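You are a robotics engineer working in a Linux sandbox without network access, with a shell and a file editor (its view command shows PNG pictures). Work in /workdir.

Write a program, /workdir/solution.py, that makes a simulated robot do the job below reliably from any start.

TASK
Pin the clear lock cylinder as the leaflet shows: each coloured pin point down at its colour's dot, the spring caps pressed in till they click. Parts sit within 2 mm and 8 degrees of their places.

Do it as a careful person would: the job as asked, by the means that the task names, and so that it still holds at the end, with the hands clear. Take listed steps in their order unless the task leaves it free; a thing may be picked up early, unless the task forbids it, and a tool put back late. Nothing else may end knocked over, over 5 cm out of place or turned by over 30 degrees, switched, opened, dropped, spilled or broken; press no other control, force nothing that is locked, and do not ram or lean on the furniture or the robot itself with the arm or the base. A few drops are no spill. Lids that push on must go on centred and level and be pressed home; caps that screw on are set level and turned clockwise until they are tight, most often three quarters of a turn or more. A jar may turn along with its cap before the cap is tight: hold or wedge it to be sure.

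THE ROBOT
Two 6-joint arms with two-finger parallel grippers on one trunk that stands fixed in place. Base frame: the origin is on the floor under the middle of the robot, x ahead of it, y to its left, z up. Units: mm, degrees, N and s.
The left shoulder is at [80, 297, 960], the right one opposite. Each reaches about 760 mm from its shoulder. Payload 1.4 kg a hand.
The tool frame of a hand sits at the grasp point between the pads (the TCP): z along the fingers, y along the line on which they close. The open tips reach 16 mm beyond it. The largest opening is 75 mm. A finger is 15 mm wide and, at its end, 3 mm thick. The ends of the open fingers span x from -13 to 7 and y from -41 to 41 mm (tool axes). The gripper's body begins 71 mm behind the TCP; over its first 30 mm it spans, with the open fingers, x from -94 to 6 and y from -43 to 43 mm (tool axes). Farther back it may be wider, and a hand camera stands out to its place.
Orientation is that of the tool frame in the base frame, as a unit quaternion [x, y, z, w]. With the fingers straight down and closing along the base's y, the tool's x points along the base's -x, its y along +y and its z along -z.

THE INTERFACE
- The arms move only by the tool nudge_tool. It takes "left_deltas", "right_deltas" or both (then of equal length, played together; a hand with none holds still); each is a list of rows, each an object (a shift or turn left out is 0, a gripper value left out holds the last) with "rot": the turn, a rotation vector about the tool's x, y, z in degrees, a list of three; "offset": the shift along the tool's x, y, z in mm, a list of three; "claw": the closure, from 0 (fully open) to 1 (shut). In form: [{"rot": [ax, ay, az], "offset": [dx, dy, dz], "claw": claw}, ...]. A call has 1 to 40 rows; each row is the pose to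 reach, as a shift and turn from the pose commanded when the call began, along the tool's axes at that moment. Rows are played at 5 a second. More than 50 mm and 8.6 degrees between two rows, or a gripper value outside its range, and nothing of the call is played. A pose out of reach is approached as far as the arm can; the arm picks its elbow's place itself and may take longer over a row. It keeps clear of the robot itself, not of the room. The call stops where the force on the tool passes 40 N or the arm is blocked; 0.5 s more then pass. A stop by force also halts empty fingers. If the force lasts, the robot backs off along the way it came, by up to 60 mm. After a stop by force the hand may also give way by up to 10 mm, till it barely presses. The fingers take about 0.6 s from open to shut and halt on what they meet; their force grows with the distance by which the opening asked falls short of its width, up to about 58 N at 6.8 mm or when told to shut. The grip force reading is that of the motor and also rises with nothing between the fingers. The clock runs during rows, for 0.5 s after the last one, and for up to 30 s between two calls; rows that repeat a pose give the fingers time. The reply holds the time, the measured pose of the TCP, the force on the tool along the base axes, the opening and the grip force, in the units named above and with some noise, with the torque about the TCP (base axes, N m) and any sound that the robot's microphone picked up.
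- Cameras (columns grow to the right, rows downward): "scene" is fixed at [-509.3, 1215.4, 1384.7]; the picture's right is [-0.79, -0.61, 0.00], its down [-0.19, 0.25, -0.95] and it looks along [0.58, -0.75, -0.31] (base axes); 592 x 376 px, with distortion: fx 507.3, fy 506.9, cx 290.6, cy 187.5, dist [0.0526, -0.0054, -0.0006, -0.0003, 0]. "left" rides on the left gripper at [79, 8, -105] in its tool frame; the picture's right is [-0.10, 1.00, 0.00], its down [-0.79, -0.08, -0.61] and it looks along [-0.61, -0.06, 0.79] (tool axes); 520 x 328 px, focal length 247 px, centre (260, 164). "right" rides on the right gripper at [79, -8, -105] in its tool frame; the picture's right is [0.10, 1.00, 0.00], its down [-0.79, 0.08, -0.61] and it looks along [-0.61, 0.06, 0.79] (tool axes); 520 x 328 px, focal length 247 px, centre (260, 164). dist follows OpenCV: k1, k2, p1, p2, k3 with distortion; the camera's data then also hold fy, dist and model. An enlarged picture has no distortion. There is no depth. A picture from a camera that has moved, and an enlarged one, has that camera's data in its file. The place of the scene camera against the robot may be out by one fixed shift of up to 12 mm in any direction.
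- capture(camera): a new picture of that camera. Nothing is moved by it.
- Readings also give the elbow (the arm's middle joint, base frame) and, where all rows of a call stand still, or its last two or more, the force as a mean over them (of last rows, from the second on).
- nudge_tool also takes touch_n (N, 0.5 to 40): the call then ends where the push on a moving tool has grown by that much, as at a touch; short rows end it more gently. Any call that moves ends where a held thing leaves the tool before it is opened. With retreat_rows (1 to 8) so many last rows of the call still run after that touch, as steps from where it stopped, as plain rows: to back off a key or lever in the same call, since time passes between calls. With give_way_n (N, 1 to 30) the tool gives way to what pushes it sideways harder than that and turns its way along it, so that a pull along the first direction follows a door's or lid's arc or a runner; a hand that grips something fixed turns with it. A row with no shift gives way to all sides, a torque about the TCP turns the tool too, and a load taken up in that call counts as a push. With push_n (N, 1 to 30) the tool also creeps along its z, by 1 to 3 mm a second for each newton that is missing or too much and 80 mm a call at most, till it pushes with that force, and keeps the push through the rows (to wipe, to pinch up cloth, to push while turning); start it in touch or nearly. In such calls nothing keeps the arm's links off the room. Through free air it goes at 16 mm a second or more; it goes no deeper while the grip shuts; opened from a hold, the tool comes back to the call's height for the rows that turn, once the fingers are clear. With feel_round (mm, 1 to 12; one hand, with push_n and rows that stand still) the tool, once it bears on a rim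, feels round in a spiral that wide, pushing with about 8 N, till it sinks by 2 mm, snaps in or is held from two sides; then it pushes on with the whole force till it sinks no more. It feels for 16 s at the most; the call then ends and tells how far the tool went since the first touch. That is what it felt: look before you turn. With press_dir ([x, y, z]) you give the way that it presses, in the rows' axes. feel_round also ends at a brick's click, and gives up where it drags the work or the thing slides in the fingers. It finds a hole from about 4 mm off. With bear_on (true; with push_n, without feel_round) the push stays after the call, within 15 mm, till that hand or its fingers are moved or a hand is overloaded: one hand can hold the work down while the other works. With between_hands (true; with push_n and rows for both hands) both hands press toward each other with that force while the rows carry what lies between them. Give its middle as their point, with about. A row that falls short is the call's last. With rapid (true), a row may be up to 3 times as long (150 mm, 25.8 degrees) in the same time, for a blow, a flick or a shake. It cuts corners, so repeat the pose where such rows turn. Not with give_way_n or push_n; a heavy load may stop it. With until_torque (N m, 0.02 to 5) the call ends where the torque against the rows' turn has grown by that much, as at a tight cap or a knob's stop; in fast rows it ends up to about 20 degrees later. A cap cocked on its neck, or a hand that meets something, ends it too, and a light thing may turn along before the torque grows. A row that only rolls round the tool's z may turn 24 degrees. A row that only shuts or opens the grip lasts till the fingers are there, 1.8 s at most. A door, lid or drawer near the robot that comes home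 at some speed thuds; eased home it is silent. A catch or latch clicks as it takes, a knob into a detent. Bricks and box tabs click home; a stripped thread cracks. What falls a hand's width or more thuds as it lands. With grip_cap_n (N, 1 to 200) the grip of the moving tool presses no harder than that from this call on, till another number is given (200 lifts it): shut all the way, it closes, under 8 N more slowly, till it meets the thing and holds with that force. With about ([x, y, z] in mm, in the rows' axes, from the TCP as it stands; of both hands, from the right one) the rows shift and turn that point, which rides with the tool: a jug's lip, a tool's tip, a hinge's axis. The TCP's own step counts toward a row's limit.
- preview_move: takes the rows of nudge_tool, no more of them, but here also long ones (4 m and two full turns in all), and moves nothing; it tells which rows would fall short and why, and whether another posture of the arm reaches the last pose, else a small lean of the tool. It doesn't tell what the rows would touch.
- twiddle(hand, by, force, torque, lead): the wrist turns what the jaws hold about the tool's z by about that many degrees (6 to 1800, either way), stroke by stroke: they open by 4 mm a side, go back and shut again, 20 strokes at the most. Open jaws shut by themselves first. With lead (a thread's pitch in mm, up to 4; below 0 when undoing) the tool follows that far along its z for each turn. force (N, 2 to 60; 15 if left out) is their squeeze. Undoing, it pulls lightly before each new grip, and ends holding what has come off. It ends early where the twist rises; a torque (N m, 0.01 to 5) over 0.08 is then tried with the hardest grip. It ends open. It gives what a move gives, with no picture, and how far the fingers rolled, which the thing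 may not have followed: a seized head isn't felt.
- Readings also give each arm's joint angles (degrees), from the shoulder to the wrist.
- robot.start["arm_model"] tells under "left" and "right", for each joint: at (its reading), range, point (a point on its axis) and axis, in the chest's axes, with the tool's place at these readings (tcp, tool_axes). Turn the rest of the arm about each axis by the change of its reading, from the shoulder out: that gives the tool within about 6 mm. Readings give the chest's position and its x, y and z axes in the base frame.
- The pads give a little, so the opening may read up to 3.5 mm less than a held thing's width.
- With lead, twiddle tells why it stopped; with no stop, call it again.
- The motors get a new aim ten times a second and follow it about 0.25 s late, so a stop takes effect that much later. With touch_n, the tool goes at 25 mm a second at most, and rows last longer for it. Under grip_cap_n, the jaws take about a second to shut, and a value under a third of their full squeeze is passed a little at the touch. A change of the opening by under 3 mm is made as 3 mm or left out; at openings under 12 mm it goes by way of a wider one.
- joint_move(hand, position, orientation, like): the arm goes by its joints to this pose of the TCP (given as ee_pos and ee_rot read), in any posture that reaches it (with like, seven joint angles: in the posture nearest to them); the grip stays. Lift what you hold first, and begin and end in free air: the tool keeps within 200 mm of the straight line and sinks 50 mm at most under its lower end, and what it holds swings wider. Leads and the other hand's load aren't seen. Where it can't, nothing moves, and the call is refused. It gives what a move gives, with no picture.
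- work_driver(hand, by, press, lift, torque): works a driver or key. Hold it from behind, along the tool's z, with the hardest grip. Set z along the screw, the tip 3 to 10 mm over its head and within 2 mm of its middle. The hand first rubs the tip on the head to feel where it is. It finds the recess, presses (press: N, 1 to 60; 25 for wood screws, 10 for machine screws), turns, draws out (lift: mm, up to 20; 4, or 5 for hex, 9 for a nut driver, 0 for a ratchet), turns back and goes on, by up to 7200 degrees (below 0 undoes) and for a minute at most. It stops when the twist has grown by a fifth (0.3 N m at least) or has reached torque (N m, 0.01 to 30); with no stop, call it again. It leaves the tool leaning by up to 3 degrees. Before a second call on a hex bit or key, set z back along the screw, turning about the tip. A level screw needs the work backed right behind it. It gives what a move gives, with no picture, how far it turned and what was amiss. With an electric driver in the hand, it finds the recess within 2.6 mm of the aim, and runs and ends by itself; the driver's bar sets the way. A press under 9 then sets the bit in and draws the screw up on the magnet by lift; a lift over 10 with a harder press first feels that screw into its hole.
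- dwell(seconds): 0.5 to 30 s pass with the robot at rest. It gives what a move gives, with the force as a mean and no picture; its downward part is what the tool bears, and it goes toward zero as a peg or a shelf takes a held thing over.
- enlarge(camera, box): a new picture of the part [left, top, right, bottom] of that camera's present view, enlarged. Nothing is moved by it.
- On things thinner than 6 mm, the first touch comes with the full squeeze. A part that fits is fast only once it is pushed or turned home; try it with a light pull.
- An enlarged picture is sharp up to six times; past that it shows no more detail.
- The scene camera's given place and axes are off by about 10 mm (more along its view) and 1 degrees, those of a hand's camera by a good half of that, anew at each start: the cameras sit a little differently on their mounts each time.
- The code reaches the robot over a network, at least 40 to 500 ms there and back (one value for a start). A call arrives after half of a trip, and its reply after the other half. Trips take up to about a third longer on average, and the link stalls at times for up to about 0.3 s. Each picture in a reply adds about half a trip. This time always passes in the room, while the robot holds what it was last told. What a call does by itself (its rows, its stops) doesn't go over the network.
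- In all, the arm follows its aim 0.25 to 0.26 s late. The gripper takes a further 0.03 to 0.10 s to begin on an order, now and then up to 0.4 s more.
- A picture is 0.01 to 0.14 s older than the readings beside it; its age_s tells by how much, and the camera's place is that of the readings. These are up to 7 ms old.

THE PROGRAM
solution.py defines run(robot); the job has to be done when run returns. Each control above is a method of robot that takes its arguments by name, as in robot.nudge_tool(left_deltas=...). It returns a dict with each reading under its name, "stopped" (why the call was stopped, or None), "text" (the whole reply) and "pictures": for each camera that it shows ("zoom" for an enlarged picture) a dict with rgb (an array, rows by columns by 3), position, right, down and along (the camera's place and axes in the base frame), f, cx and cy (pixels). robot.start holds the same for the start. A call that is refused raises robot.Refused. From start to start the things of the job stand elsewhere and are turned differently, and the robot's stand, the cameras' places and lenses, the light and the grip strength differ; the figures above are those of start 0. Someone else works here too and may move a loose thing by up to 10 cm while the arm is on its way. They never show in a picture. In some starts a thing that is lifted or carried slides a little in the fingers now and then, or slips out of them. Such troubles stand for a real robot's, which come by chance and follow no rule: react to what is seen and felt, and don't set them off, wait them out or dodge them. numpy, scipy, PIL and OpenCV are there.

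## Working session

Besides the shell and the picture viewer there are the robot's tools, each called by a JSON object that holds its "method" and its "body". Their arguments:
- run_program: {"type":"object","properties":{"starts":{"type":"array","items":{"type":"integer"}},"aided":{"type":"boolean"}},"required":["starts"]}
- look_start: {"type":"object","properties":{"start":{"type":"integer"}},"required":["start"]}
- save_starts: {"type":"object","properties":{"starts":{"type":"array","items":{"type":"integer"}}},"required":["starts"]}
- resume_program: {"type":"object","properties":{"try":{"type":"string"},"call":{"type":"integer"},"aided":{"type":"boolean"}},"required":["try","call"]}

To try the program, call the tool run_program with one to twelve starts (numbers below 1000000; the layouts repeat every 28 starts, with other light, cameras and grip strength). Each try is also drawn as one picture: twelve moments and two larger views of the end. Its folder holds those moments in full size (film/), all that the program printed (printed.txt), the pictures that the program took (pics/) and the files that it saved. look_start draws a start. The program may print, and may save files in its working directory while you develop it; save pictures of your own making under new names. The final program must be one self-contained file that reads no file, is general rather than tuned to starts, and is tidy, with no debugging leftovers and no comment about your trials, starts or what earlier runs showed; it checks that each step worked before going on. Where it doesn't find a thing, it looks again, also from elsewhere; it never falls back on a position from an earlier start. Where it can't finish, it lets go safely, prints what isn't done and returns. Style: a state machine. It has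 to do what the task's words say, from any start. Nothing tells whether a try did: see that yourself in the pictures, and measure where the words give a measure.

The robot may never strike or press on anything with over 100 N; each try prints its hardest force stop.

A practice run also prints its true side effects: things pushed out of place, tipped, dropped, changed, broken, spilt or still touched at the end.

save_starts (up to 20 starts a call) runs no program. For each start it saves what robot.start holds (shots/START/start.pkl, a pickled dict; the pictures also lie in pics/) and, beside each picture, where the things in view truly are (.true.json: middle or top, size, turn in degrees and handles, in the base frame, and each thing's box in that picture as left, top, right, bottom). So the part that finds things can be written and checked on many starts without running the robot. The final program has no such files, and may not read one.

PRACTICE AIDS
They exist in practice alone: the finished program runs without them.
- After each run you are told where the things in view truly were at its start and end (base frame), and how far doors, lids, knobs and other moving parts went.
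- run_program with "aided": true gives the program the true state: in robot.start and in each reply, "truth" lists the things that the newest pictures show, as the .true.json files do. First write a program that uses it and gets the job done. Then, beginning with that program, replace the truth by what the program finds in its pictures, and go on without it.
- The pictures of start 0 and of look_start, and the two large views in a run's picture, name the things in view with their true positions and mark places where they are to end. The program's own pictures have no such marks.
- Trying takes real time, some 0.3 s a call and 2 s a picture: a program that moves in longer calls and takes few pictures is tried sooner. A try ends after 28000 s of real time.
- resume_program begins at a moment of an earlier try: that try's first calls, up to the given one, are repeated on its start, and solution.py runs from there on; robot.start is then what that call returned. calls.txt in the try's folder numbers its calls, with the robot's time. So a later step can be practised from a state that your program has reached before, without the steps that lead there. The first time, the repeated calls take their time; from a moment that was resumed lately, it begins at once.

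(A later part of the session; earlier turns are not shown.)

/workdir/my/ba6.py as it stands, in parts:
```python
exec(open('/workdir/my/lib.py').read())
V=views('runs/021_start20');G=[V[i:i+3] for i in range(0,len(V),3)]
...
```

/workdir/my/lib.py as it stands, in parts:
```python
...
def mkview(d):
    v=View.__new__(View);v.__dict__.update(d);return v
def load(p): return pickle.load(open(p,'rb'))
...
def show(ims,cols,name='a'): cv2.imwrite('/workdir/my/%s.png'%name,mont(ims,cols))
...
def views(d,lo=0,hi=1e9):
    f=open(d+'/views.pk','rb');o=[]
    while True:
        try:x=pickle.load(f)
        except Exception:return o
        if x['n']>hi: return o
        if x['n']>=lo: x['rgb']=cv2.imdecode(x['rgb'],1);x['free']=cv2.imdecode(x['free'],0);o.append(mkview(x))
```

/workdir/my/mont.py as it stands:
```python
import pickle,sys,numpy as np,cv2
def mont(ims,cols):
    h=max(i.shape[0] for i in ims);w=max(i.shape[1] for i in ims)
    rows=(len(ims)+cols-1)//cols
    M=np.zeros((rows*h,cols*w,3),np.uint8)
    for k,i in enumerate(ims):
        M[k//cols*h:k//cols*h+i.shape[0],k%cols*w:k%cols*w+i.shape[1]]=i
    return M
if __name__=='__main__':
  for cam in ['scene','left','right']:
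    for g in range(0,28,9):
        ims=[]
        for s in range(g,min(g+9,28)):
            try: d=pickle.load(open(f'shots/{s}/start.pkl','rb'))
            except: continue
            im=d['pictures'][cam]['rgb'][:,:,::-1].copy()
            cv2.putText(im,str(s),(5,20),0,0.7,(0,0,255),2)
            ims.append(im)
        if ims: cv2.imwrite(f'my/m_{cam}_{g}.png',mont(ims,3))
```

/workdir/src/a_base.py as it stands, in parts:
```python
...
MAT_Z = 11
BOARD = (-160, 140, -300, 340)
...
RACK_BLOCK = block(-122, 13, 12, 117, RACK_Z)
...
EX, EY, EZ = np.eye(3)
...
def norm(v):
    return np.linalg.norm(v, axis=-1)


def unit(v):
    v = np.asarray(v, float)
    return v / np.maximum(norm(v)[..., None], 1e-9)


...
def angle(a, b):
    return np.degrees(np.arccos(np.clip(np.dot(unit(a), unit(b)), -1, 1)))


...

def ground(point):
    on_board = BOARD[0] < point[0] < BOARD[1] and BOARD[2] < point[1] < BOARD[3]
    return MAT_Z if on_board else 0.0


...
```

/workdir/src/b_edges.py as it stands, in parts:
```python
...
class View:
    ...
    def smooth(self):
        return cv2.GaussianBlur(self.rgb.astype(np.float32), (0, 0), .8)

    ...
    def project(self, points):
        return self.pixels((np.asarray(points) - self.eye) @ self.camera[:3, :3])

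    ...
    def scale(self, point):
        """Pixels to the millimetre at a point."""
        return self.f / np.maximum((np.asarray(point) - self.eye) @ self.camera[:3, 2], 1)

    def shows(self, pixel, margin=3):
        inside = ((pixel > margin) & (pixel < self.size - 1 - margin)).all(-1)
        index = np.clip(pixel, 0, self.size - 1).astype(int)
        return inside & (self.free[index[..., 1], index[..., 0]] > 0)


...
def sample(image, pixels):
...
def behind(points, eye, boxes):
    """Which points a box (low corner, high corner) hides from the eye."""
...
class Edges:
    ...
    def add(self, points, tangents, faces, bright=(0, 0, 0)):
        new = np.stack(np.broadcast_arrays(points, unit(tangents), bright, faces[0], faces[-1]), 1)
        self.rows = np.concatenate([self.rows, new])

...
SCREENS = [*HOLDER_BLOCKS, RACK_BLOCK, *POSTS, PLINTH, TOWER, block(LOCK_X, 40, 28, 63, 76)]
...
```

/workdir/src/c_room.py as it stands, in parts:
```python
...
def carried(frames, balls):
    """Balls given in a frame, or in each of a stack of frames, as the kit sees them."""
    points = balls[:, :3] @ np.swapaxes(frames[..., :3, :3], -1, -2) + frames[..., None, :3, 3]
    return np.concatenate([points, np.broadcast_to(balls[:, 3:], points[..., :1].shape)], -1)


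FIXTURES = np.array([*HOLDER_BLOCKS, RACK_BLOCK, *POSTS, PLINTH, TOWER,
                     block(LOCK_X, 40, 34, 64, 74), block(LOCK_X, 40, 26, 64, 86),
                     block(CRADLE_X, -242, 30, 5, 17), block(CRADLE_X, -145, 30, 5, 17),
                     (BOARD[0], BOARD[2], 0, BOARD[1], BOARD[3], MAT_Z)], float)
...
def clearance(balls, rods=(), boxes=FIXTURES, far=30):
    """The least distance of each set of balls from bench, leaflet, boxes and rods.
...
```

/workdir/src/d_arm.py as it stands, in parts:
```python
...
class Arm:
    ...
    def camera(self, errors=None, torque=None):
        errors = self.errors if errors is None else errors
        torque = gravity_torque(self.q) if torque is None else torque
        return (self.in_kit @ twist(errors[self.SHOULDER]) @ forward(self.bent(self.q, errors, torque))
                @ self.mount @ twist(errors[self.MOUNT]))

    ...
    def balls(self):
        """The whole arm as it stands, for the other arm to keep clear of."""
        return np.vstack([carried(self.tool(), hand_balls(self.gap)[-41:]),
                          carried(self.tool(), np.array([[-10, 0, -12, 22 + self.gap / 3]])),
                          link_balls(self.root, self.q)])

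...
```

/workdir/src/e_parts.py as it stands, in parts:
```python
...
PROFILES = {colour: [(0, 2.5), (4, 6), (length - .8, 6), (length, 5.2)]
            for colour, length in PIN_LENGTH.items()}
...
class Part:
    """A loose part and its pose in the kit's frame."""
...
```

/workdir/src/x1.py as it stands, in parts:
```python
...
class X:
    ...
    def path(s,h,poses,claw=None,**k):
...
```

View /workdir/my/a.png

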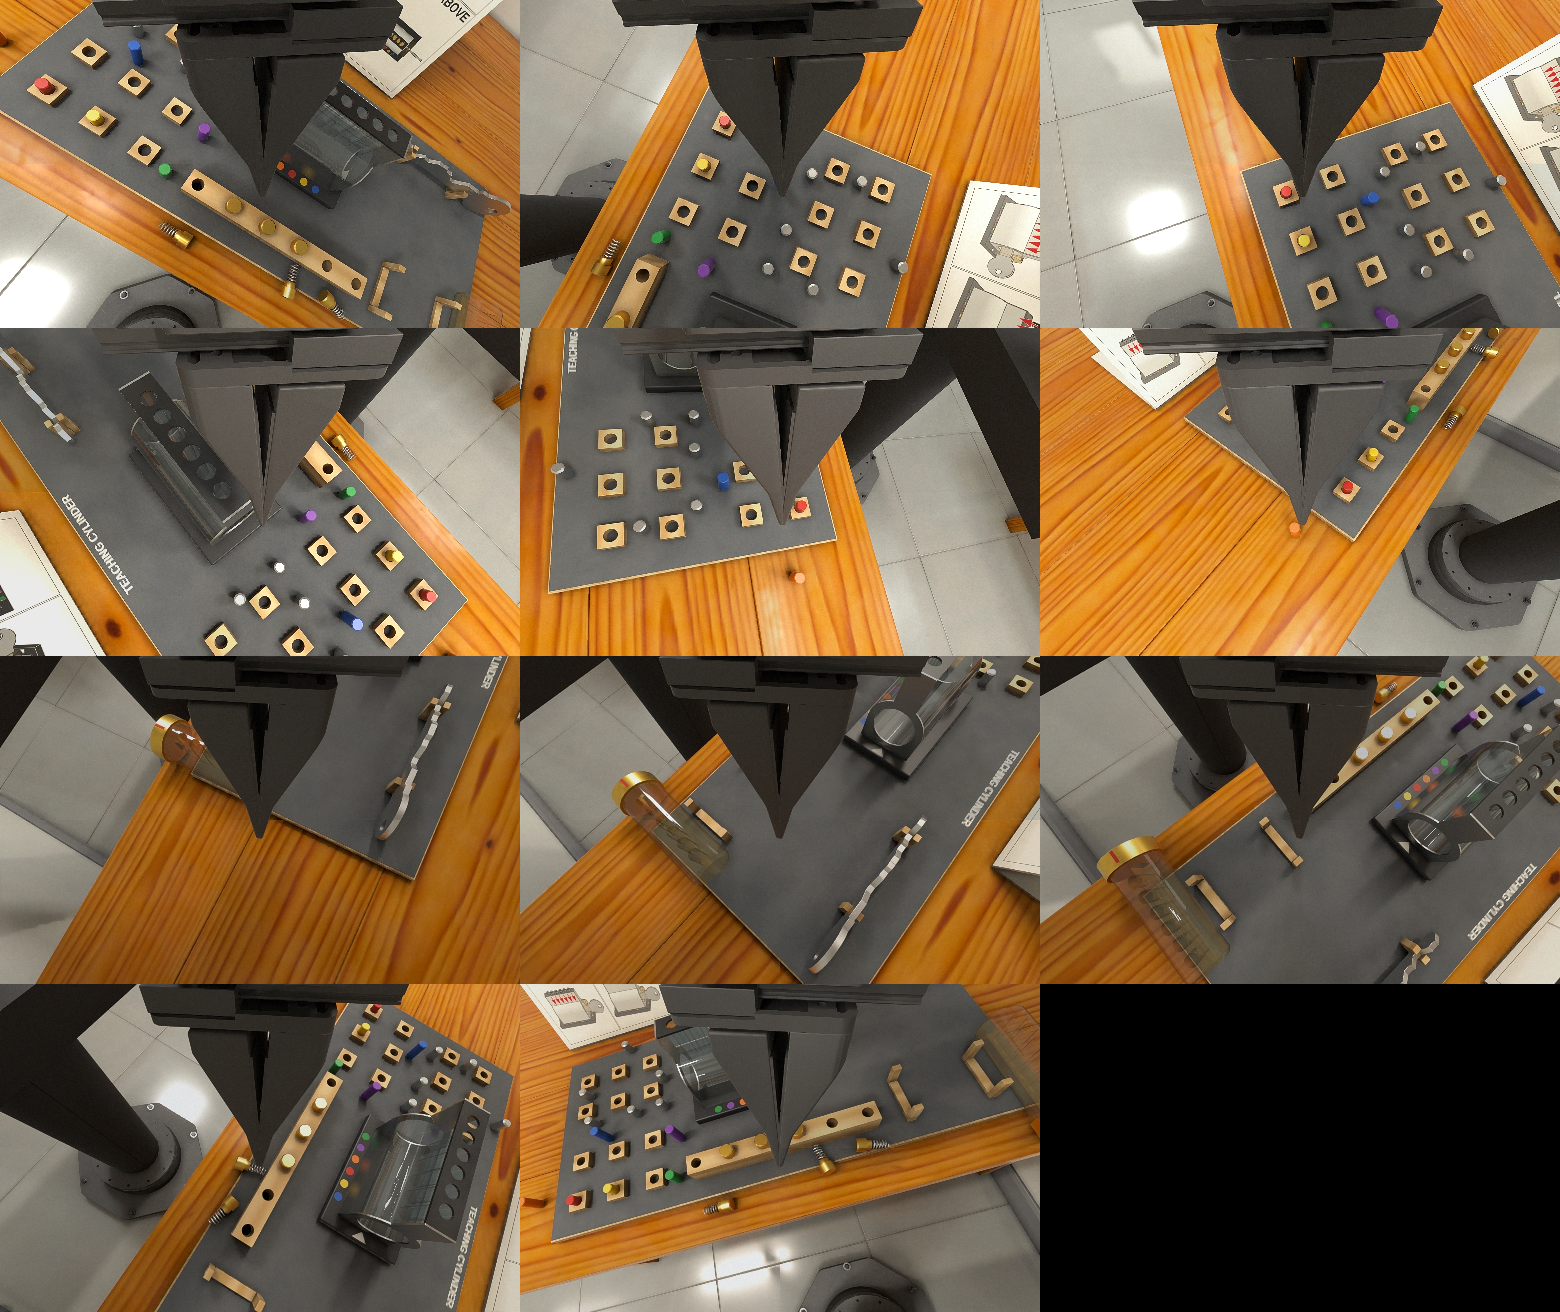

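```bash
cd /workdir && cat >> my/lib.py <<'E'
def survey(k):
    d='/workdir/sur/%d'%k
    c='/workdir/sur/c%d.pkl'%k
    if not os.path.exists(c):
        pickle.dump([v.__dict__ for v in views(d) if v.size[0]>1000],open(c,'wb'))
    V=[mkview(x) for x in load(c)]
    return V,truth(k)
def truth(k):
    T={}
    for t in load('/workdir/sur/%d/ck_sur.pkl'%k)[1]: T[t['name'],tuple(t['centre'])]=t
    for f in glob.glob('/workdir/shots/%d/pics/*.true.json'%k)+glob.glob('/workdir/shots/%d/*.true.json'%k):
        J=json.load(open(f));J=J if isinstance(J,list) else J.get('things',[])
        for t in J:
            if 'centre' in t and not any(t['name']==n and norm(np.subtract(c,t['centre']))<4 for n,c in T): T[t['name'],tuple(t['centre'])]=t
    T=list(T.values());key=[t for t in T if 'giant' in t['name']][0]
    o=np.array([key['centre'][0]-82,key['centre'][1]+181,740])
    kind=lambda n:{'cylinder':'core','giant':'key','spring':'cap'}.get(n.split()[0],n.split()[0])
    return [dict(t,at=np.array(t['centre'])-o,kind=kind(t['name'])) for t in T]
def crop(v,P,span=50,n=100):
    w=unit(P-v.eye);r=unit(np.cross(w,EZ) if abs(w[2])<.999 else EX);d=np.cross(w,r)
    g=(np.arange(n)-n/2+.5)*span/n;G=P+g[None,:,None]*r+g[:,None,None]*d
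    return sample(v.rgb,v.project(G))[:,:,::-1].copy()
E
cat > my/t.py <<'E'
exec(open('/workdir/my/lib.py').read())
ims=[]
for k in range(28):
    V,T=survey(k);print(k,collections.Counter(t['kind'] if t['kind'] in('cap','driver') else 'o' for t in T),end='; ')
    for t in T:
        if t['kind'] in('core','key'): continue
        if t['tilt']>10 or (ground(t['at'])==0 and k%2==0):
            S=[v for v in V if v.shows(v.project(t['at']),20)]
            S.sort(key=lambda v:-unit(v.eye-t['at'])[2])
            if not S: print('UNSEEN',k,t);continue
            im=crop(S[0],t['at'],55,110);cv2.putText(im,'%d %s %d n%d'%(k,t['kind'][:3],t['tilt'],len(S)),(1,10),0,.35,(255,255,0));ims.append(im)
print(len(ims));show(ims,14)
E
python3 my/t.py
```

```text
0 Counter({'o': 8, 'driver': 6, 'cap': 2}); 1 Counter({'o': 8, 'driver': 6, 'cap': 2}); 2 Counter({'o': 8, 'driver': 6, 'cap': 3}); 3 Counter({'o': 8, 'driver': 6, 'cap': 2}); 4 Counter({'o': 8, 'driver': 6, 'cap': 2}); 5 Counter({'o': 8, 'driver': 6, 'cap': 2}); 6 Counter({'o': 8, 'driver': 6, 'cap': 3}); 7 Counter({'o': 8, 'driver': 6, 'cap': 2}); 8 Counter({'o': 8, 'driver': 6, 'cap': 2}); 9 Counter({'o': 8, 'driver': 6, 'cap': 3}); 10 Counter({'o': 8, 'driver': 6, 'cap': 2}); 11 Counter({'o': 8, 'driver': 6, 'cap': 2}); 12 Counter({'o': 8, 'driver': 6, 'cap': 4}); 13 Counter({'o': 8, 'driver': 6, 'cap': 2}); 14 Counter({'o': 8, 'driver': 6, 'cap': 2}); 15 Counter({'o': 8, 'driver': 6, 'cap': 2}); 16 Counter({'o': 8, 'driver': 6, 'cap': 2}); 17 Counter({'o': 8, 'driver': 6, 'cap': 2}); 18 Counter({'o': 8, 'driver': 6, 'cap': 2}); 19 Counter({'o': 8, 'driver': 6, 'cap': 2}); 20 Counter({'o': 8, 'driver': 6, 'cap': 2}); 21 Counter({'o': 8, 'driver': 6, 'cap': 2}); 22 Counter({'o': 8, 'driver': 6, 'cap': 2}); 23 Counter({'o':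 8, 'driver': 6, 'cap': 5}); 24 Counter({'o': 8, 'driver': 6, 'cap': 2}); 25 Counter({'o': 8, 'driver': 6, 'cap': 2}); 26 Counter({'o': 8, 'driver': 6, 'cap': 3}); 27 Counter({'o': 8, 'driver': 6, 'cap': 4}); 72
```

View /workdir/my/a.png

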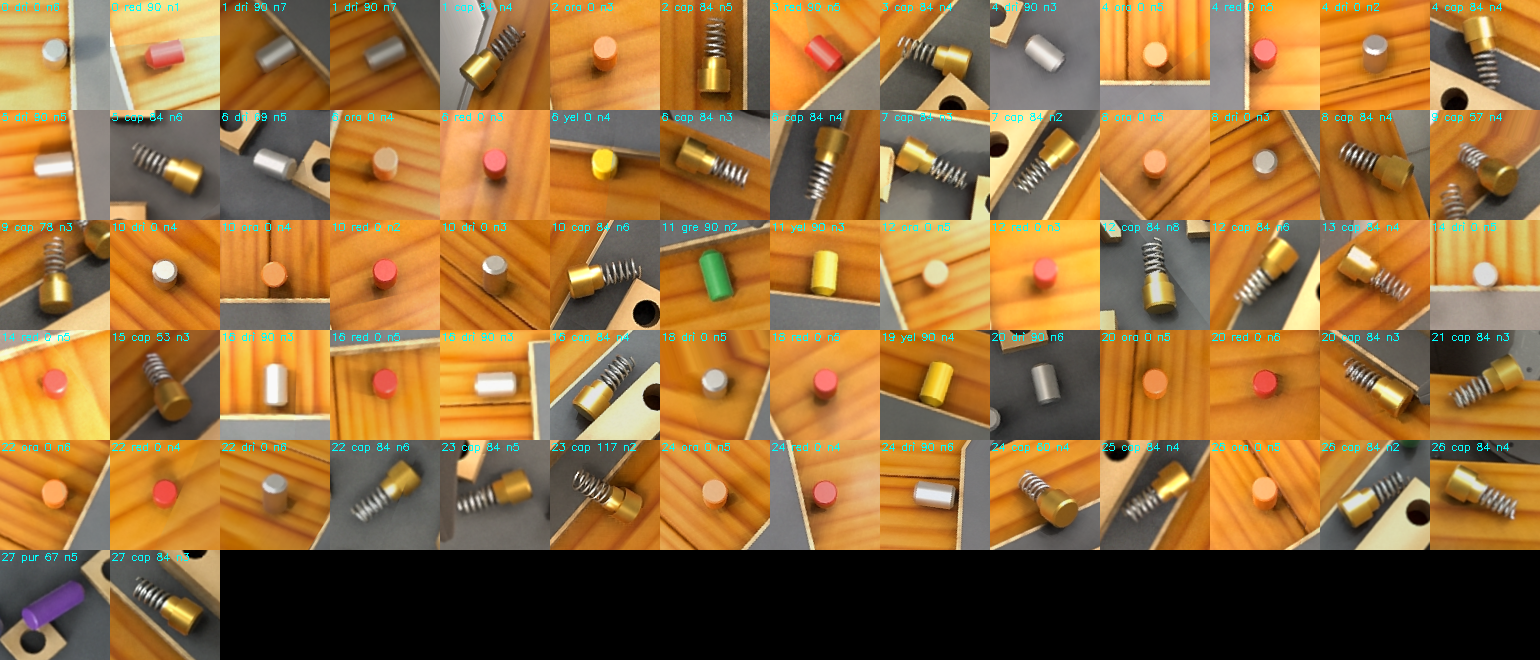

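```bash
cd /workdir && cat > my/t.py <<'E'
exec(open('/workdir/my/lib.py').read())
C=collections.defaultdict(list)
for k in range(28):
    V,T=survey(k)
    c=[t for t in T if t['kind']=='core'][0];print(k,c['at'],c['yaw'],c['tilt'],end=' | ')
    G=np.mgrid[-150:130:15,-290:330:15,11:12].reshape(3,-1).T
    for v in V:
        px=v.project(G);px=px[v.shows(px)];v.mat=np.median(sample(v.rgb,px),0)
    for t in T:
        if t['kind'] in('core','key'): continue
        if t['kind']=='cap' and t['tilt']>10: continue
        P=t['at']+(t['size'][2]/2-3)*EZ*(t['tilt']<10)+np.random.default_rng(0).uniform(-2,2,(12,3))
        cs=[]
        for v in V:
            if v.shows(v.project(P[0]),10) and not behind(P[:1],v.eye,SCREENS)[0]:
                c=np.median(sample(v.rgb,v.project(P)),0)/v.mat;cs.append(c/c.max())
        C[t['kind']].append(np.median(cs,0))
print()
for k,c in C.items():
    c=np.array(c,np.float32);h=cv2.cvtColor(c[None],cv2.COLOR_RGB2HSV)[0];h[:,0]=(h[:,0]+40)%360-40
    print(k,np.median(c,0),'hue',np.percentile(h[:,0],[0,10,50,90,100]),'sat',np.percentile(h[:,1],[0,10,50,90,100]))
E
python3 my/t.py
```

```text
0 [ -81. -459.   27.] 166.0 12 | 1 [ -21. -260.   37.] 21.0 2 | 2 [-127. -276.   35.] 178.0 0 | 3 [ -58. -268.   38.] -159.0 2 | 4 [ -39. -236.   37.] 73.0 2 | 5 [ -19. -244.   37.] 125.0 2 | 6 [  -5. -240.   37.] -109.0 2 | 7 [ -16. -261.   35.] -92.0 0 | 8 [  14. -245.   37.] 73.0 2 | 9 [-105. -204.   40.] -90.0 0 | 10 [ -70. -283.   37.] -9.0 2 | 11 [-105. -204.   40.] -90.0 0 | 12 [ -25. -316.   33.] 89.0 8 | 13 [-105. -204.   40.] -90.0 0 | 14 [  31. -268.   35.] -91.0 0 | 15 [-105. -204.   40.] -90.0 0 | 16 [ -48. -277.   37.] -170.0 2 | 17 [ -12. -244.   37.] 58.0 2 | 18 [-134. -209.   37.] 16.0 3 | 19 [-105. -204.   40.] -90.0 0 | 20 [-105.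 -204.   40.] -90.0 0 | 21 [-105. -204.   40.] -90.0 0 | 22 [ -11. -258.   37.] -156.0 2 | 23 [-105. -204.   40.] -90.0 0 | 24 [ -35. -280.   37.] 10.0 2 | 25 [-125. -285.   35.] 150.0 0 | 26 [  17. -234.   37.] -96.0 2 | 27 [-127. -197.   35.] -170.0 0 | 
green [0.48 1.   0.57] hue [128.18 129.92 131.97 134.03 135.87] sat [0.46 0.47 0.52 0.58 0.6 ]
driver [1.   0.98 0.97] hue [-31.11   4.36  35.22 242.31 317.25] sat [0.   0.01 0.04 0.07 0.17]
purple [0.79 0.48 1.  ] hue [270.87 274.3  275.37 277.11 284.82] sat [0.34 0.45 0.52 0.55 0.56]
orange [1.   0.71 0.46] hue [23.37 24.98 28.81 38.11 64.28] sat [0.13 0.37 0.54 0.72 0.81]
red [1.   0.42 0.39] hue [1.09 1.72 2.95 3.99 4.56] sat [0.41 0.47 0.61 0.7  0.72]
yellow [1.   0.99 0.47] hue [46.25 47.37 58.88 67.19 94.29] sat [0.05 0.35 0.53 0.76 0.8 ]
blue [0.35 0.54 1.  ] hue [206.83 218.78 221.55 222.48 222.99] sat [0.44 0.6  0.65 0.7  0.7 ]
cap [1.   0.84 0.37] hue [36.46 40.7  44.23 55.01 65.11] sat [0.27 0.41 0.63 0.68 0.7 ]
```

```bash
cd /workdir && cat > src/f_find.py <<'E'
# ---------------------------------------------------------------- finding the parts

TINTS = dict(red=(1, .38, .35), yellow=(1, .87, .3), green=(.48, 1, .57), orange=(1, .63, .33),
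             blue=(.35, .54, 1), purple=(.79, .48, 1), driver=(1, .97, .93), cap=(1, .78, .35))


def complex_of(pixels):
    return np.ascontiguousarray(pixels, np.float32).view(np.complex64)[..., 0]


def pixels_of(numbers):
    return np.ascontiguousarray(numbers, np.complex64)[..., None].view(np.float32)


def grain(view, blur):
    """How the edges run in a picture, as doubled angles; near 1 in size where one stands out."""
    image = np.sqrt(view.smooth())
    field = ((cv2.Sobel(image, -1, 1, 0) + 1j * cv2.Sobel(image, -1, 0, 1))**2).sum(2)
    field = field / (np.abs(field) + 1 + .3 * cv2.blur(np.abs(field), (9, 9)))
    return -cv2.GaussianBlur(pixels_of(field), (0, 0), blur)


@functools.cache
def stencil(kind):
    """A turned part's outline: points and steps (along it, to its side, toward the eye), and
    for each the end that must face the eye for it to show."""
    profile, rows = PROFILES[kind], []
    if kind == 'cap':
        rows += [(z, side, 2, 0, 1.2, 0, 0) for z in range(2, 20, 2) for side in (-3, 0, 3)]
        profile = profile[2:]
    for (z, radius), (end, other) in zip(profile, profile[1:]):
        count = min(int((end - z) / 3), 12)
        rows += [(z + s * (end - z), side * (radius + s * (other - radius)), 0,
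                  (end - z) / count, side * (other - radius) / count, 0, 0)
                 for s in (np.arange(count) + .5) / max(count, 1) for side in (-1, 1)]
    rims = dict(driver=[(.8, 5.5, -1), (19.2, 5.5, 1)], cap=[(26.3, 8, -9), (36.2, 7.8, 1)],
                core=[(1, 24, -1), (128, 28, 0), (146, 28, 1)])
    for z, radius, end in rims.get(kind, [(1.5, 4, -1), (profile[-1][0] - .4, 5.8, 1)]):
        count = 12 if radius < 10 else 24
        for a in (np.arange(count) + .5) * 2 * np.pi / count:
            out = radius * np.array([np.cos(a), np.sin(a)])
            rows.append((z, *out, 0, *(out[::-1] * (-1, 1) * 2 * np.pi / count), end * (a > np.pi)))
    rows = np.array(rows, np.float32)
    rows[:, 0] -= profile[-1][0] / 2
    return rows[:, :3].T, rows[:, 3:6].T, rows[:, 6]


def in_sight(view, points, margin=8):
    seen = view.shows(view.project(points), margin)
    seen[seen] = ~behind(points[seen], view.eye, [RACK_BLOCK, *SCREENS[-3:]])
    return seen


def likeness(views, grains, kind, middles, axes):
    """For each pose of a part, how well its outline matches the views that show it (about 0 to 1)."""
    points, steps, ends = stencil(kind)
    total, count = np.zeros(len(middles)), np.full(len(middles), .7)
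    for view, field in zip(views, grains):
        seen = in_sight(view, middles)
        middle, axis = middles[seen], axes[seen]
        side = unit(np.cross(axis, view.eye - middle))
        centre = complex_of(view.project(middle))[:, None]
        spans = np.stack([axis, side, np.cross(side, axis)], 1)
        depths = ((spans @ view.camera[:3, 2]) * view.scale(middle)[:, None] / view.f).astype(np.float32)
        spans = (complex_of(view.project(middle[:, None] + spans)) - centre) * (1 + depths)
        at = spans @ points / (1 + depths @ points)
        along = spans @ steps - at * (depths @ steps)
        facing = np.sign(((view.eye - middle) * axis).sum(1))[:, None]
        along *= (ends == 0) | (ends == facing)
        length = np.abs(along) + 1e-6
        found = complex_of(sample(field, pixels_of(centre + at)))
        total[seen] += ((found * along.conj()**2).real / length).sum(1) / length.sum(1)
        count[seen] += 1
    return total / count


def resting(kind, spots, yaws):
    """Middles and axes of a part that lies on board or bench at the spots."""
    profile = PROFILES[kind]
    half = profile[-1][0] / 2 * np.stack([np.cos(yaws), np.sin(yaws), 0 * yaws], -1)
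    tip, top = (spots * (1, 1, 0) + way * half + (ground(spots + way * half) + radius)[:, None] * EZ
                for way, radius in ((-1, profile[1][1]), (1, profile[-2][1])))
    return (tip + top) / 2, unit(top - tip)


def peaks(points, scores, apart, count):
    """Indices of the best points that keep a distance from each other."""
    order, found = np.argsort(-scores)[:20000], []
    while len(order) and len(found) < count:
        found.append(order[0])
        order = order[norm(points[order] - points[order[0]]) > apart]
    return np.array(found, int)


def climb(score, middles, axes, shift, tilt, rng, rounds=4, draws=40):
    """Improves each pose by ever finer random steps; returns the poses and their scores."""
    rows = np.arange(len(middles))
    for width in .65**np.arange(rounds):
        steps = width * rng.normal(size=(2, len(rows), draws, 3))
        steps[:, :, 0] = 0
        moved, tilted = middles[:, None] + shift * steps[0], unit(axes[:, None] + tilt * steps[1])
        scores = score(moved.reshape(-1, 3), tilted.reshape(-1, 3)).reshape(-1, draws)
        best = scores.argmax(1)
        middles, axes = moved[rows, best], tilted[rows, best]
    return middles, axes, scores.max(1)


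def busy_spots(views, grains, spots):
    """Those of the spots round which the views show edges that run in several directions."""
    total, count = np.zeros(len(spots)), np.full(len(spots), .3)
    for view, field in zip(views, grains):
        mixed = cv2.blur(norm(field), (35, 35)) - norm(cv2.blur(field, (35, 35)))
        seen = in_sight(view, spots)
        total[seen] += sample(mixed, view.project(spots[seen]))
        count[seen] += 1
    return spots[total / count > .045]


def white_of(view):
    """The colour that the grey mat has in a view."""
    pixels = view.project(np.mgrid[-150:130:12, -290:330:12, MAT_Z:MAT_Z + 1].reshape(3, -1).T)
    mat = sample(view.rgb, pixels)[view.shows(pixels)] + 1.
    mat = mat / mat.max(1, keepdims=True)
    mat = mat[mat.min(1) > .75]
    return np.median(mat, 0) if len(mat) > 5 else np.ones(3)


def tints(views, clouds):
    """The colour of each cloud of points, brightness aside; glare counts for little."""
    total = np.full((len(clouds), 3), 1e-6)
    for view in views:
        rgb = sample(view.rgb, view.project(clouds)) + 1.
        weight = np.interp(rgb.max(2), (15, 60, 240, 254), (.03, 1, 1, .03))
        weight *= in_sight(view, clouds.reshape(-1, 3), 2).reshape(weight.shape)
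        rgb /= white_of(view)
        total += (rgb * (weight / rgb.max(2))[..., None]).sum(1)
    return total / total.max(1, keepdims=True)


def find_small(views, kinds, spots, rng, count=60):
    """Candidates for pins and caps at the spots, as (score, part), the best first."""
    coarse, fine = ([grain(view, blur) for view in views] for blur in (2, .8))
    spots, found = busy_spots(views, fine, spots), []
    if not len(spots):
        return found
    floor = spots * (1, 1, 0) + ground(spots)[:, None] * EZ
    lying = {}
    for kind in kinds:
        length = PROFILES[kind][-1][0]
        shape = kind if kind == 'cap' else 'driver' if length < 24 else 'orange'
        if shape not in lying:
            turns = 9 if shape == 'driver' else 14
            yaws = (np.arange(turns) + rng.random((len(spots), 1))) * 2 * np.pi / turns
            middles, axes = resting(shape, np.repeat(spots, turns, 0), yaws.ravel())
            best = peaks(middles + 6 * axes, likeness(views, coarse, shape, middles, axes), 6, count)
            lying[shape] = np.tile(middles[best], (2, 1)), np.vstack([axes[best], -axes[best]])
        starts = [(*lying[shape], 2, np.array([.15, .15, .25]), 5)]
        if kind != 'cap':
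            middles, axes = floor + length / 2 * EZ, np.tile(EZ, (len(spots), 1))
            best = peaks(middles, likeness(views, coarse, kind, middles, axes), 8, count // 2)
            starts.append((middles[best], axes[best], np.array([1, 1, .1]), .02, 3))
        for middles, axes, shift, tilt, rounds in starts:
            middles, axes, scores = climb(functools.partial(likeness, views, fine, kind),
                                          middles, axes, shift, tilt, rng, rounds)
            clouds = (middles + (length / 2 - 5) * axes)[:, None] + rng.uniform(-2.5, 2.5, (16, 3))
            off = norm(tints(views, clouds) - TINTS[kind])
            found += [(score - .8 * max(miss - .12, 0), Part.at(kind, middle, axis))
                      for score, miss, middle, axis in zip(scores, off, middles, axes)]
    return sorted(found, key=lambda entry: -entry[0])


def overlap(a, b):
    ours, theirs = (carried(part.frame, part.balls()) for part in (a, b))
    return (norm(ours[:, None, :3] - theirs[:, :3]) < .65 * (ours[:, 3:] + theirs[:, 3])).any()
E
python3 - <<'E'
import re
s=open('/workdir/src/a_base.py').read()
s=s.replace('''def ground(point):
    on_board = BOARD[0] < point[0] < BOARD[1] and BOARD[2] < point[1] < BOARD[3]
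    return MAT_Z if on_board else 0.0
''','''def ground(points):
    """The height of board or bench under each point."""
    flat = np.asarray(points)[..., :2]
    return MAT_Z * ((flat > BOARD[::2]) & (flat < BOARD[1::2])).all(-1)
''')
open('/workdir/src/a_base.py','w').write(s)
E
cat > my/fs.py <<'E'
exec(open('/workdir/my/lib.py').read())
cv2.setNumThreads(1)
S=np.mgrid[-240:150:3,-300:460:3,20:21].reshape(3,-1).T.astype(float)
for k in map(int,sys.argv[1:]):
    V,T=survey(k);t0=time.time()
    F=find_small(V,list(TINTS),S,np.random.default_rng(0))
    keep=[]
    for s,p in F:
        if s>.1 and not any(overlap(p,q) for _,q in keep): keep.append((s,p))
        if len(keep)>=22: break
    out=[];used=set()
    for s,p in keep:
        d=[norm(p.middle-t['at']) for t in T];i=int(np.argmin(d))
        if d[i]<6: used.add(i)
        tag=('' if d[i]<2 and T[i]['kind']==p.kind and abs(T[i]['tilt']-angle(p.axis,EZ))<10 else '[%s d%.1f t%d/%d]'%(T[i]['kind'],d[i],angle(p.axis,EZ),T[i]['tilt']) if d[i]<10 else '?(%d,%d,%d t%d)'%(*p.middle,angle(p.axis,EZ)))
        out.append('%s%s%d%s'%(p.kind[0],'_' if p.axis[2]<.9 else '',100*s,tag))
    print(k,'%.0fs'%(time.time()-t0),' '.join(out),'MISS',[(t['kind'],t['at'],t['tilt']) for i,t in enumerate(T) if i not in used and t['kind'] not in('core','key') and not(t['kind']=='cap' and t['tilt']<5)],flush=True)
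    pickle.dump([(s,p.kind,p.frame) for s,p in keep],open('/workdir/sur/f%d.pkl'%k,'wb'))
E
export OMP_NUM_THREADS=1 OPENBLAS_NUM_THREADS=1; python3 my/fs.py 0 1 2 & python3 my/fs.py 6 9 12; wait
```

```text
0 17s g49 d46 p44 d44 d42 b41 d38 y_37?(-90,-116,15 t80) d37 d34 d_33?(-56,302,14 t85) d_33?(-120,295,15 t88) d_33?(-120,191,15 t92) d_31?(80,302,15 t93) d_31?(-114,240,15 t89) c_31?(-177,72,1 t82) d_31?(80,191,16 t99) r_31[red d5.4 t84/90] d_30?(22,295,16 t101) c_29?(-183,-86,2 t82) o_29?(-166,-4,3 t91) c_29?(-177,56,4 t81) MISS [('orange', array([-14., 314.,  25.]), 0), ('yellow', array([-156.,  273.,   22.]), 0)]
6 24s b50 g50 p49 d45 d44 d_44[driver d0.9 t114/69] d43 r43 d42 d42 o41 y40 c_40?(-141,-82,17 t82) d_32?(-120,301,15 t94) d_32?(-121,240,15 t87) o_31[cap d4.6 t84/84] d_31?(-121,184,14 t87) o_30?(-19,355,3 t94) o_30?(-185,375,1 t93) d_29?(-63,239,15 t87) o_29?(-173,163,1 t100) d_28?(-62,295,15 t91) MISS [('cap', array([-196.,  105.,    7.]), 84)]
1 19s y57 b55 p53 g51 r49 d49 d_47 d_47 o45 d43 d43 d_34?(-115,240,14 t91) d34 c_33?(-164,-107,12 t106) y_32?(-153,20,20 t80) o_31?(-20,356,6 t107) d_31?(-113,184,14 t104) o_31?(-173,180,1 t99) c_30?(18,295,15 t97) y_29[cap d8.1 t88/84] o_29?(-8,356,4 t104) d_29?(-56,295,16 t98) MISS [('cap', array([-204.,  107.,    7.]), 84)]
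9 21s b55 y53 p53 g52 r51 d45 o45 d44 d43 d43 d42 d33 y_32[cap d8.2 t72/78] o_30?(-117,-145,12 t111) d_29?(-62,184,15 t86) o_28?(-28,370,1 t93) c_28?(-119,233,13 t93) o_28?(-177,-6,0 t89) o_27?(51,383,3 t86) o_27?(-189,225,0 t82) o_27?(-176,36,1 t96) o_27?(111,353,14 t91) MISS [('cap', array([-170.,  123.,   14.]), 57), ('cap', array([-157.,   93.,   17.]), 78)]
2 18s b54 p52 r51 g51 y50 d47 d46 d44 d43 d42 d40 o39 y_36?(-150,-80,18 t78) o_31[cap d5.2 t84/84] d_29?(-114,185,15 t98) o_29?(-174,142,0 t90) c_28?(82,289,19 t111) o_28?(-165,-14,9 t65) o_27?(51,375,1 t91) d_27?(-63,240,16 t95) o_27?(-165,366,2 t90) y_27?(-89,-145,12 t101) MISS []
12 18s y54 b53 g50 d49 r47 p47 d44 d42 d41 d40 y_39?(-91,-92,18 t79) y_38[cap d7.9 t83/84] o38 d_38?(-121,247,15 t88) d_35?(-121,295,16 t89) y_35[cap d9.1 t79/84] d_34?(-62,246,15 t93) d34 d_33?(-63,295,15 t91) d_31?(-121,184,14 t89) o_31?(-173,151,0 t95) o_30?(139,356,6 t105) MISS [('cap', array([-90., 152.,  18.]), 84), ('cap', array([-154.,   32.,   18.]), 84)]
```

```bash
cd /workdir && cat > my/t.py <<'E'
exec(open('/workdir/my/lib.py').read())
ims=[]
for k,kind,n in [(1,'cap',1),(9,'cap',0),(12,'cap',0),(0,'yellow',0),(0,'red',0),(12,'orange',0),(9,'driver',0)]:
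    V,T=survey(k);t=[t for t in T if t['kind']==kind][n]
    S=[v for v in V if v.shows(v.project(t['at']),20)];S.sort(key=lambda v:-unit(v.eye-t['at'])[2])
    for v in (S*3)[:3]:
        ims.append(crop(v,t['at'],60,200));f=complex_of(grain(v,.8))
        hsv=np.stack([np.degrees(np.angle(f))%360,np.ones(f.shape),np.abs(f)],-1).astype(np.float32)
        w=copy.copy(v);w.rgb=(255*cv2.cvtColor(hsv,cv2.COLOR_HSV2RGB)).astype(np.uint8);ims.append(crop(w,t['at'],60,200))
show(ims,6)
E
python3 my/t.py
```

```text
(no output)
```

View /workdir/my/a.png

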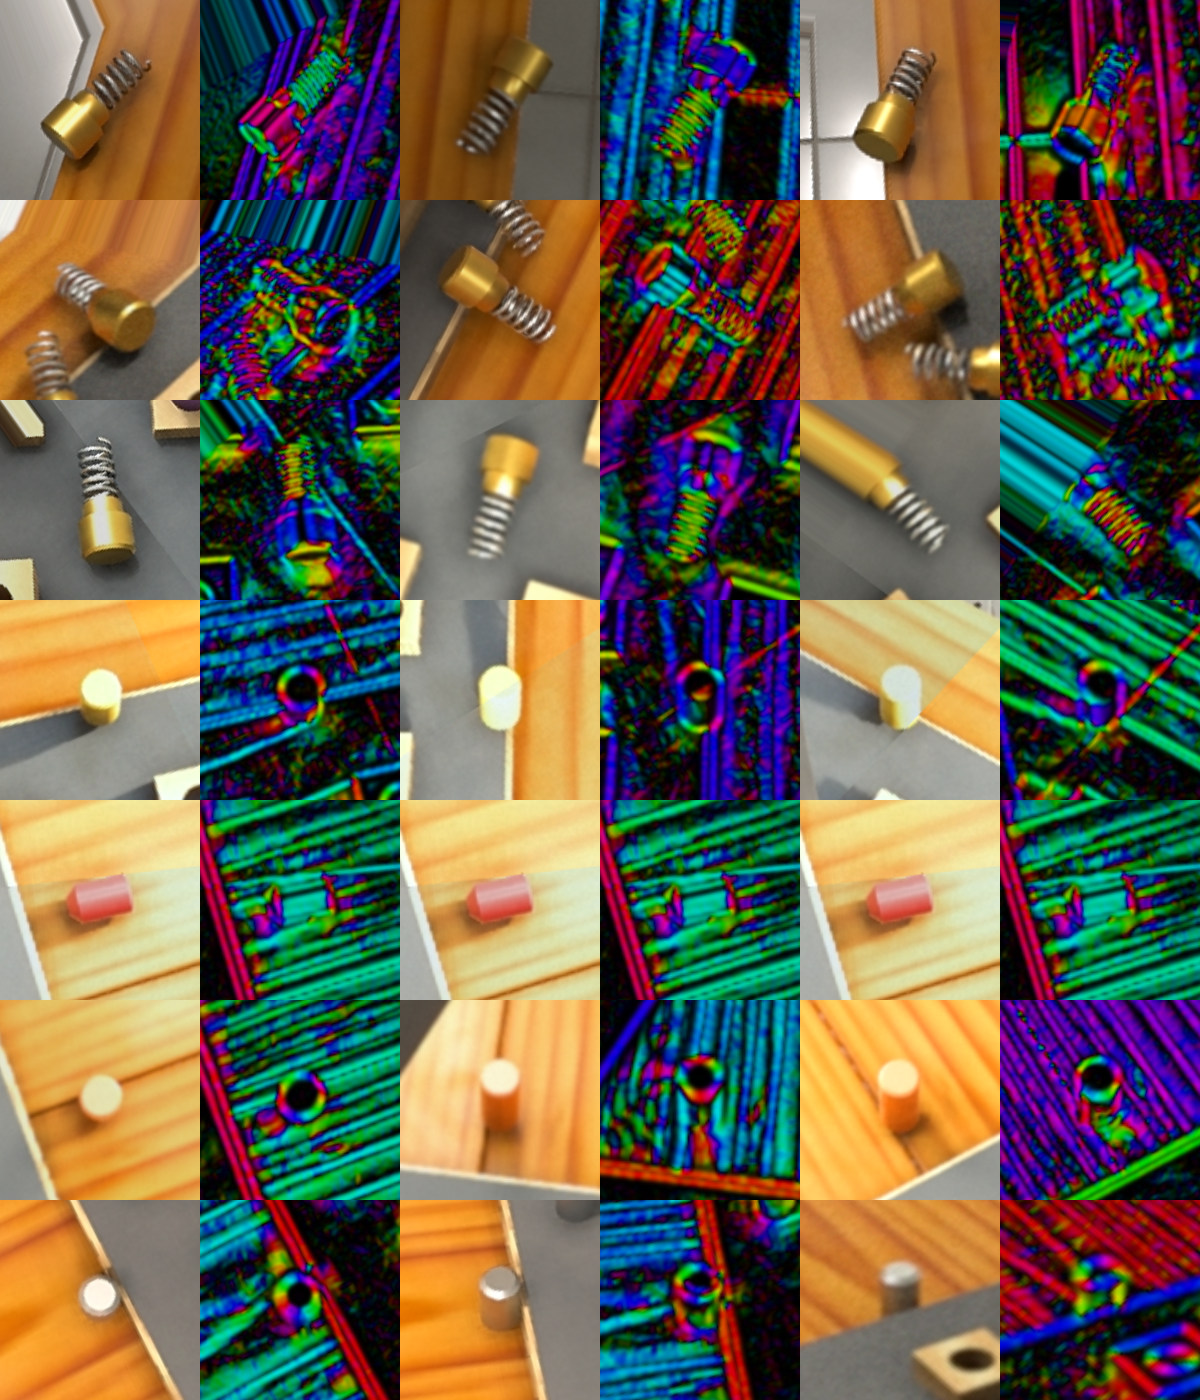

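```bash
cd /workdir && python3 - <<'E'
s=open('src/f_find.py').read()
s=s.replace('''    field = field / (np.abs(field) + 1 + .3 * cv2.blur(np.abs(field), (9, 9)))
    return -cv2.GaussianBlur(pixels_of(field), (0, 0), blur)
''','''    field = pixels_of(field / (np.abs(field) + FLOOR + .2 * cv2.blur(np.abs(field), (9, 9))))
    return cv2.blur(field, (45, 45)) - cv2.GaussianBlur(field, (0, 0), blur)
''')
s=s.replace('''def complex_of''','''FLOOR = 4


def complex_of''',1)
s=s.replace('''def peaks(''','''def sunk(kind, middles, axes):
    """How far each pose would have the part stuck in the bench or a fixture, or afloat."""
    length, radius = PROFILES[kind][-1][0], PROFILES[kind][1][1]
    points = middles[:, None] + np.array([[-1], [0], [1]]) * (length / 2 - radius) * axes[:, None]
    room = clearance(np.dstack([points, np.zeros(points.shape[:2])]), boxes=SOLIDS) - radius
    return np.maximum(np.abs(room - .5) - 2, 0)


def peaks(''')
s=s.replace('''FLOOR = 4
''','''FLOOR = 4
SOLIDS = FIXTURES
''')
old=s[s.index("            best = peaks(middles + 6 * axes"):s.index("    return sorted(found")]
new='''            scores = likeness(views, coarse, shape, middles, axes)
            good = np.argsort(-scores)[:8000]
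            middles, axes, scores = middles[good], axes[good], scores[good]
            best = peaks(middles + 6 * axes, scores - .03 * sunk(shape, middles, axes), 6, count)
            lying[shape] = np.tile(middles[best], (2, 1)), np.vstack([axes[best], -axes[best]])
        starts = [(*lying[shape], 2, np.array([.15, .15, .25]), 6)]
        if kind != 'cap':
            middles, axes = floor + length / 2 * EZ, np.tile(EZ, (len(spots), 1))
            best = peaks(middles, likeness(views, coarse, kind, middles, axes), 8, count // 2)
            starts.append((middles[best], axes[best], np.array([1, 1, .1]), .02, 3))

        def score(middles, axes):
            return (likeness(views, fine, kind, middles, axes)
                    - .05 * sunk(kind, middles, axes) * (axes[:, 2] < .98))

        for middles, axes, shift, tilt, rounds in starts:
            middles, axes, scores = climb(score, middles, axes, shift, tilt, rng, rounds)
            clouds = (middles + (length / 2 - 7) * axes)[:, None] + rng.uniform(-2.5, 2.5, (16, 3))
            seen, wanted = 1 - tints(views, clouds), 1 - np.array(TINTS[kind])
            off = norm(seen - np.clip(seen @ wanted / (wanted @ wanted), .5, 1.4)[:, None] * wanted)
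            found += [(score - 1.2 * max(miss - .06, 0), Part.at(kind, middle, axis))
                      for score, miss, middle, axis in zip(scores, off, middles, axes)]
'''
s=s.replace(old,new).replace("driver=(1, .97, .93)","driver=(1, .93, .86)")
open('src/f_find.py','w').write(s)
E
sed -i 's/if len(keep)>=22/if len(keep)>=18/' my/fs.py
export OMP_NUM_THREADS=1 OPENBLAS_NUM_THREADS=1; python3 my/fs.py 0 1 2 & python3 my/fs.py 6 9 12; wait
```

```text
0 23s g49 b49 y48 p47 d44 o42 d41 d39 d38 d38 y_37?(-92,-116,19 t95) d33 r_31[red d2.5 t85/90] o25?(-76,-241,25 t3) o25?(-76,-144,24 t2) d_25?(22,276,16 t97) o23?(-134,-242,24 t1) y23?(-133,-144,21 t2) MISS []
6 26s b50 g50 p49 y47 d45 d_44[driver d1.0 t112/69] d44 d43 c_42?(-141,-82,18 t83) d42 r41 d41 o40 c_34 y_33?(-155,-20,19 t77) c_31 o_25?(-11,353,14 t92) o25?(-76,-144,24 t3) MISS []
1 20s y59 b55 p52 r50 g49 o49 d49 d_47 d_47 d43 d41 d34 c_32 o32?(-76,-144,25 t1) c_31?(-164,-107,13 t109) c_31?(-156,28,19 t85) d28?(-117,184,21 t3) d_26?(85,-285,18 t63) MISS []
2 19s b52 r51 g51 y50 p49 d47 d46 d45 d43 d42 o40 d39 c_37?(-154,-87,19 t83) c_35 o31?(-75,-144,24 t2) o_25?(-166,-11,6 t74) d_25?(-143,-27,17 t92) o25?(-133,-145,24 t2) MISS []Traceback (most recent call last):
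  File "/workdir/my/fs.py", line 6, in <module>
    F=find_small(V,list(TINTS),S,np.random.default_rng(0))
  File "/workdir/src/f_find.py", line 167, in find_small
    scores = likeness(views, coarse, shape, middles, axes)
  File "/workdir/src/f_find.py", line 75, in likeness
    found = complex_of(sample(field, pixels_of(centre + at)))
                       ~~~~~~^^^^^^^^^^^^^^^^^^^^^^^^^^^^^^^
  File "/workdir/src/b_edges.py", line 63, in sample
    values = cv2.remap(image, padded, None, cv2.INTER_LINEAR, borderMode=cv2.BORDER_REPLICATE)
cv2.error: OpenCV(4.12.0) /io/opencv/modules/imgproc/src/imgwarp.cpp:1713: error: (-215:Assertion failed) dst.cols < SHRT_MAX && dst.rows < SHRT_MAX && src.cols < SHRT_MAX && src.rows < SHRT_MAX in function 'remap'
```

```bash
cd /workdir && python3 - <<'E'
s=open('src/f_find.py').read()
s=s.replace('''    points, steps, ends = stencil(kind)
    total,''','''    if len(middles) > 6000:
        return np.concatenate([likeness(views, grains, kind, middles[k:k + 6000], axes[k:k + 6000])
                               for k in range(0, len(middles), 6000)])
    points, steps, ends = stencil(kind)
    total,''')
open('src/f_find.py','w').write(s)
E
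cat > my/t.py <<'E'
exec(open('/workdir/my/lib.py').read())
rng=np.random.default_rng(0);ims=[];acc=[];accE=[]
for k in range(0,28):
    V,T=survey(k)
    cs=[t for t in T if t['kind']=='cap' and t['tilt']>10]
    if not cs: continue
    G=[grain(v,.8) for v in V]
    for t in cs:
        a=np.radians(np.arange(0,360,15));tl=np.radians(t['tilt']);ax=np.c_[np.cos(a)*np.sin(tl),np.sin(a)*np.sin(tl),0*a+np.cos(tl)]
        m,ax,s=climb(functools.partial(likeness,V,G,'cap'),np.tile(t['at'],(24,1)),ax,1,.08,rng,6,60);i=s.argmax()
        p=Part.at('cap',m[i],ax[i]);print(k,'%.2f'%s[i],(m[i]-t['at'])@p.frame[:3,:3],round(angle(ax[i],EZ)),t['tilt'],end=' | ')
        for v,g in zip(V,G):
            if v.shows(v.project(p.middle),40) and abs(unit(v.eye-p.middle)@p.axis)<.3:
                side=unit(np.cross(p.axis,v.eye-p.middle));Z,S=np.meshgrid(np.arange(-8,45,.1),np.arange(-14,14,.1));P=p.tip+Z[...,None]*p.axis+S[...,None]*side
                al=complex_of(v.project(p.middle+p.axis)-v.project(p.middle));al/=abs(al)
                acc.append(complex_of(sample(g,v.project(P)))*al.conj()**2);accE.append(sample(v.rgb,v.project(P)))
A=np.mean(acc,0);print(len(acc))
f=lambda x:cv2.applyColorMap(np.clip(128+x*200,0,255).astype(np.uint8),cv2.COLORMAP_JET)
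show([f(A.real),f(A.imag),np.mean(accE,0).astype(np.uint8)[:,:,::-1].copy()],3)
E
python3 my/t.py
```

```text
1 0.33 [-0.27 -0.65 -0.42] 84 84 | 2 0.36 [-0.33 -0.8   0.25] 83 84 | 3 0.29 [-0.67  0.09 -0.67] 85 84 | 4 0.26 [ 0.12 -0.05  0.55] 78 84 | 5 0.37 [-0.48  1.06  0.31] 85 84 | 6 0.32 [ 0.21 -1.19  0.3 ] 82 84 | 6 0.35 [ 0.47  0.4  -0.89] 89 84 | 7 0.34 [0.38 1.7  0.23] 86 84 | 7 0.34 [0.95 0.14 0.47] 81 84 | 8 0.37 [ 0.52 -0.19 -0.23] 82 84 | 9 0.31 [-0.81 -0.68 -0.62] 55 57 | 9 0.33 [-0.03  0.58 -0.83] 79 78 | 10 0.33 [-0.07  0.12  0.12] 83 84 | 12 0.36 [ 0.49  0.66 -0.65] 89 84 | 12 0.37 [ 0.25  0.12 -0.33] 82 84 | 13 0.34 [-0.3   0.42 -0.73] 82 84 | 15 0.34 [-0.39 -0.04 -0.32] 51 53 | 16 0.37 [ 0.41 -0.05 -0.63] 84 84 | 20 0.28 [-0.18  1.76  0.12] 89 84 | 21 0.38 [ 0.43  0.2  -0.11] 84 84 | 22 0.34 [ 0.2  -0.6   0.15] 82 84 | 23 0.35 [-0.35  0.07 -0.44] 80 84 | 23 0.31 [ 0.63 -0.58  0.02] 111 117 | 24 0.32 [-0.59  0.4  -0.07] 60 60 | 25 0.29 [-0.74  0.37  0.79] 81 84 | 26 0.38 [ 0.49  0.63 -0.75] 89 84 | 26 0.32 [0.05 0.6  0.62] 84 84 | 27 0.37 [ 0.16  0.69 -0.81] 89 84 | 58
```

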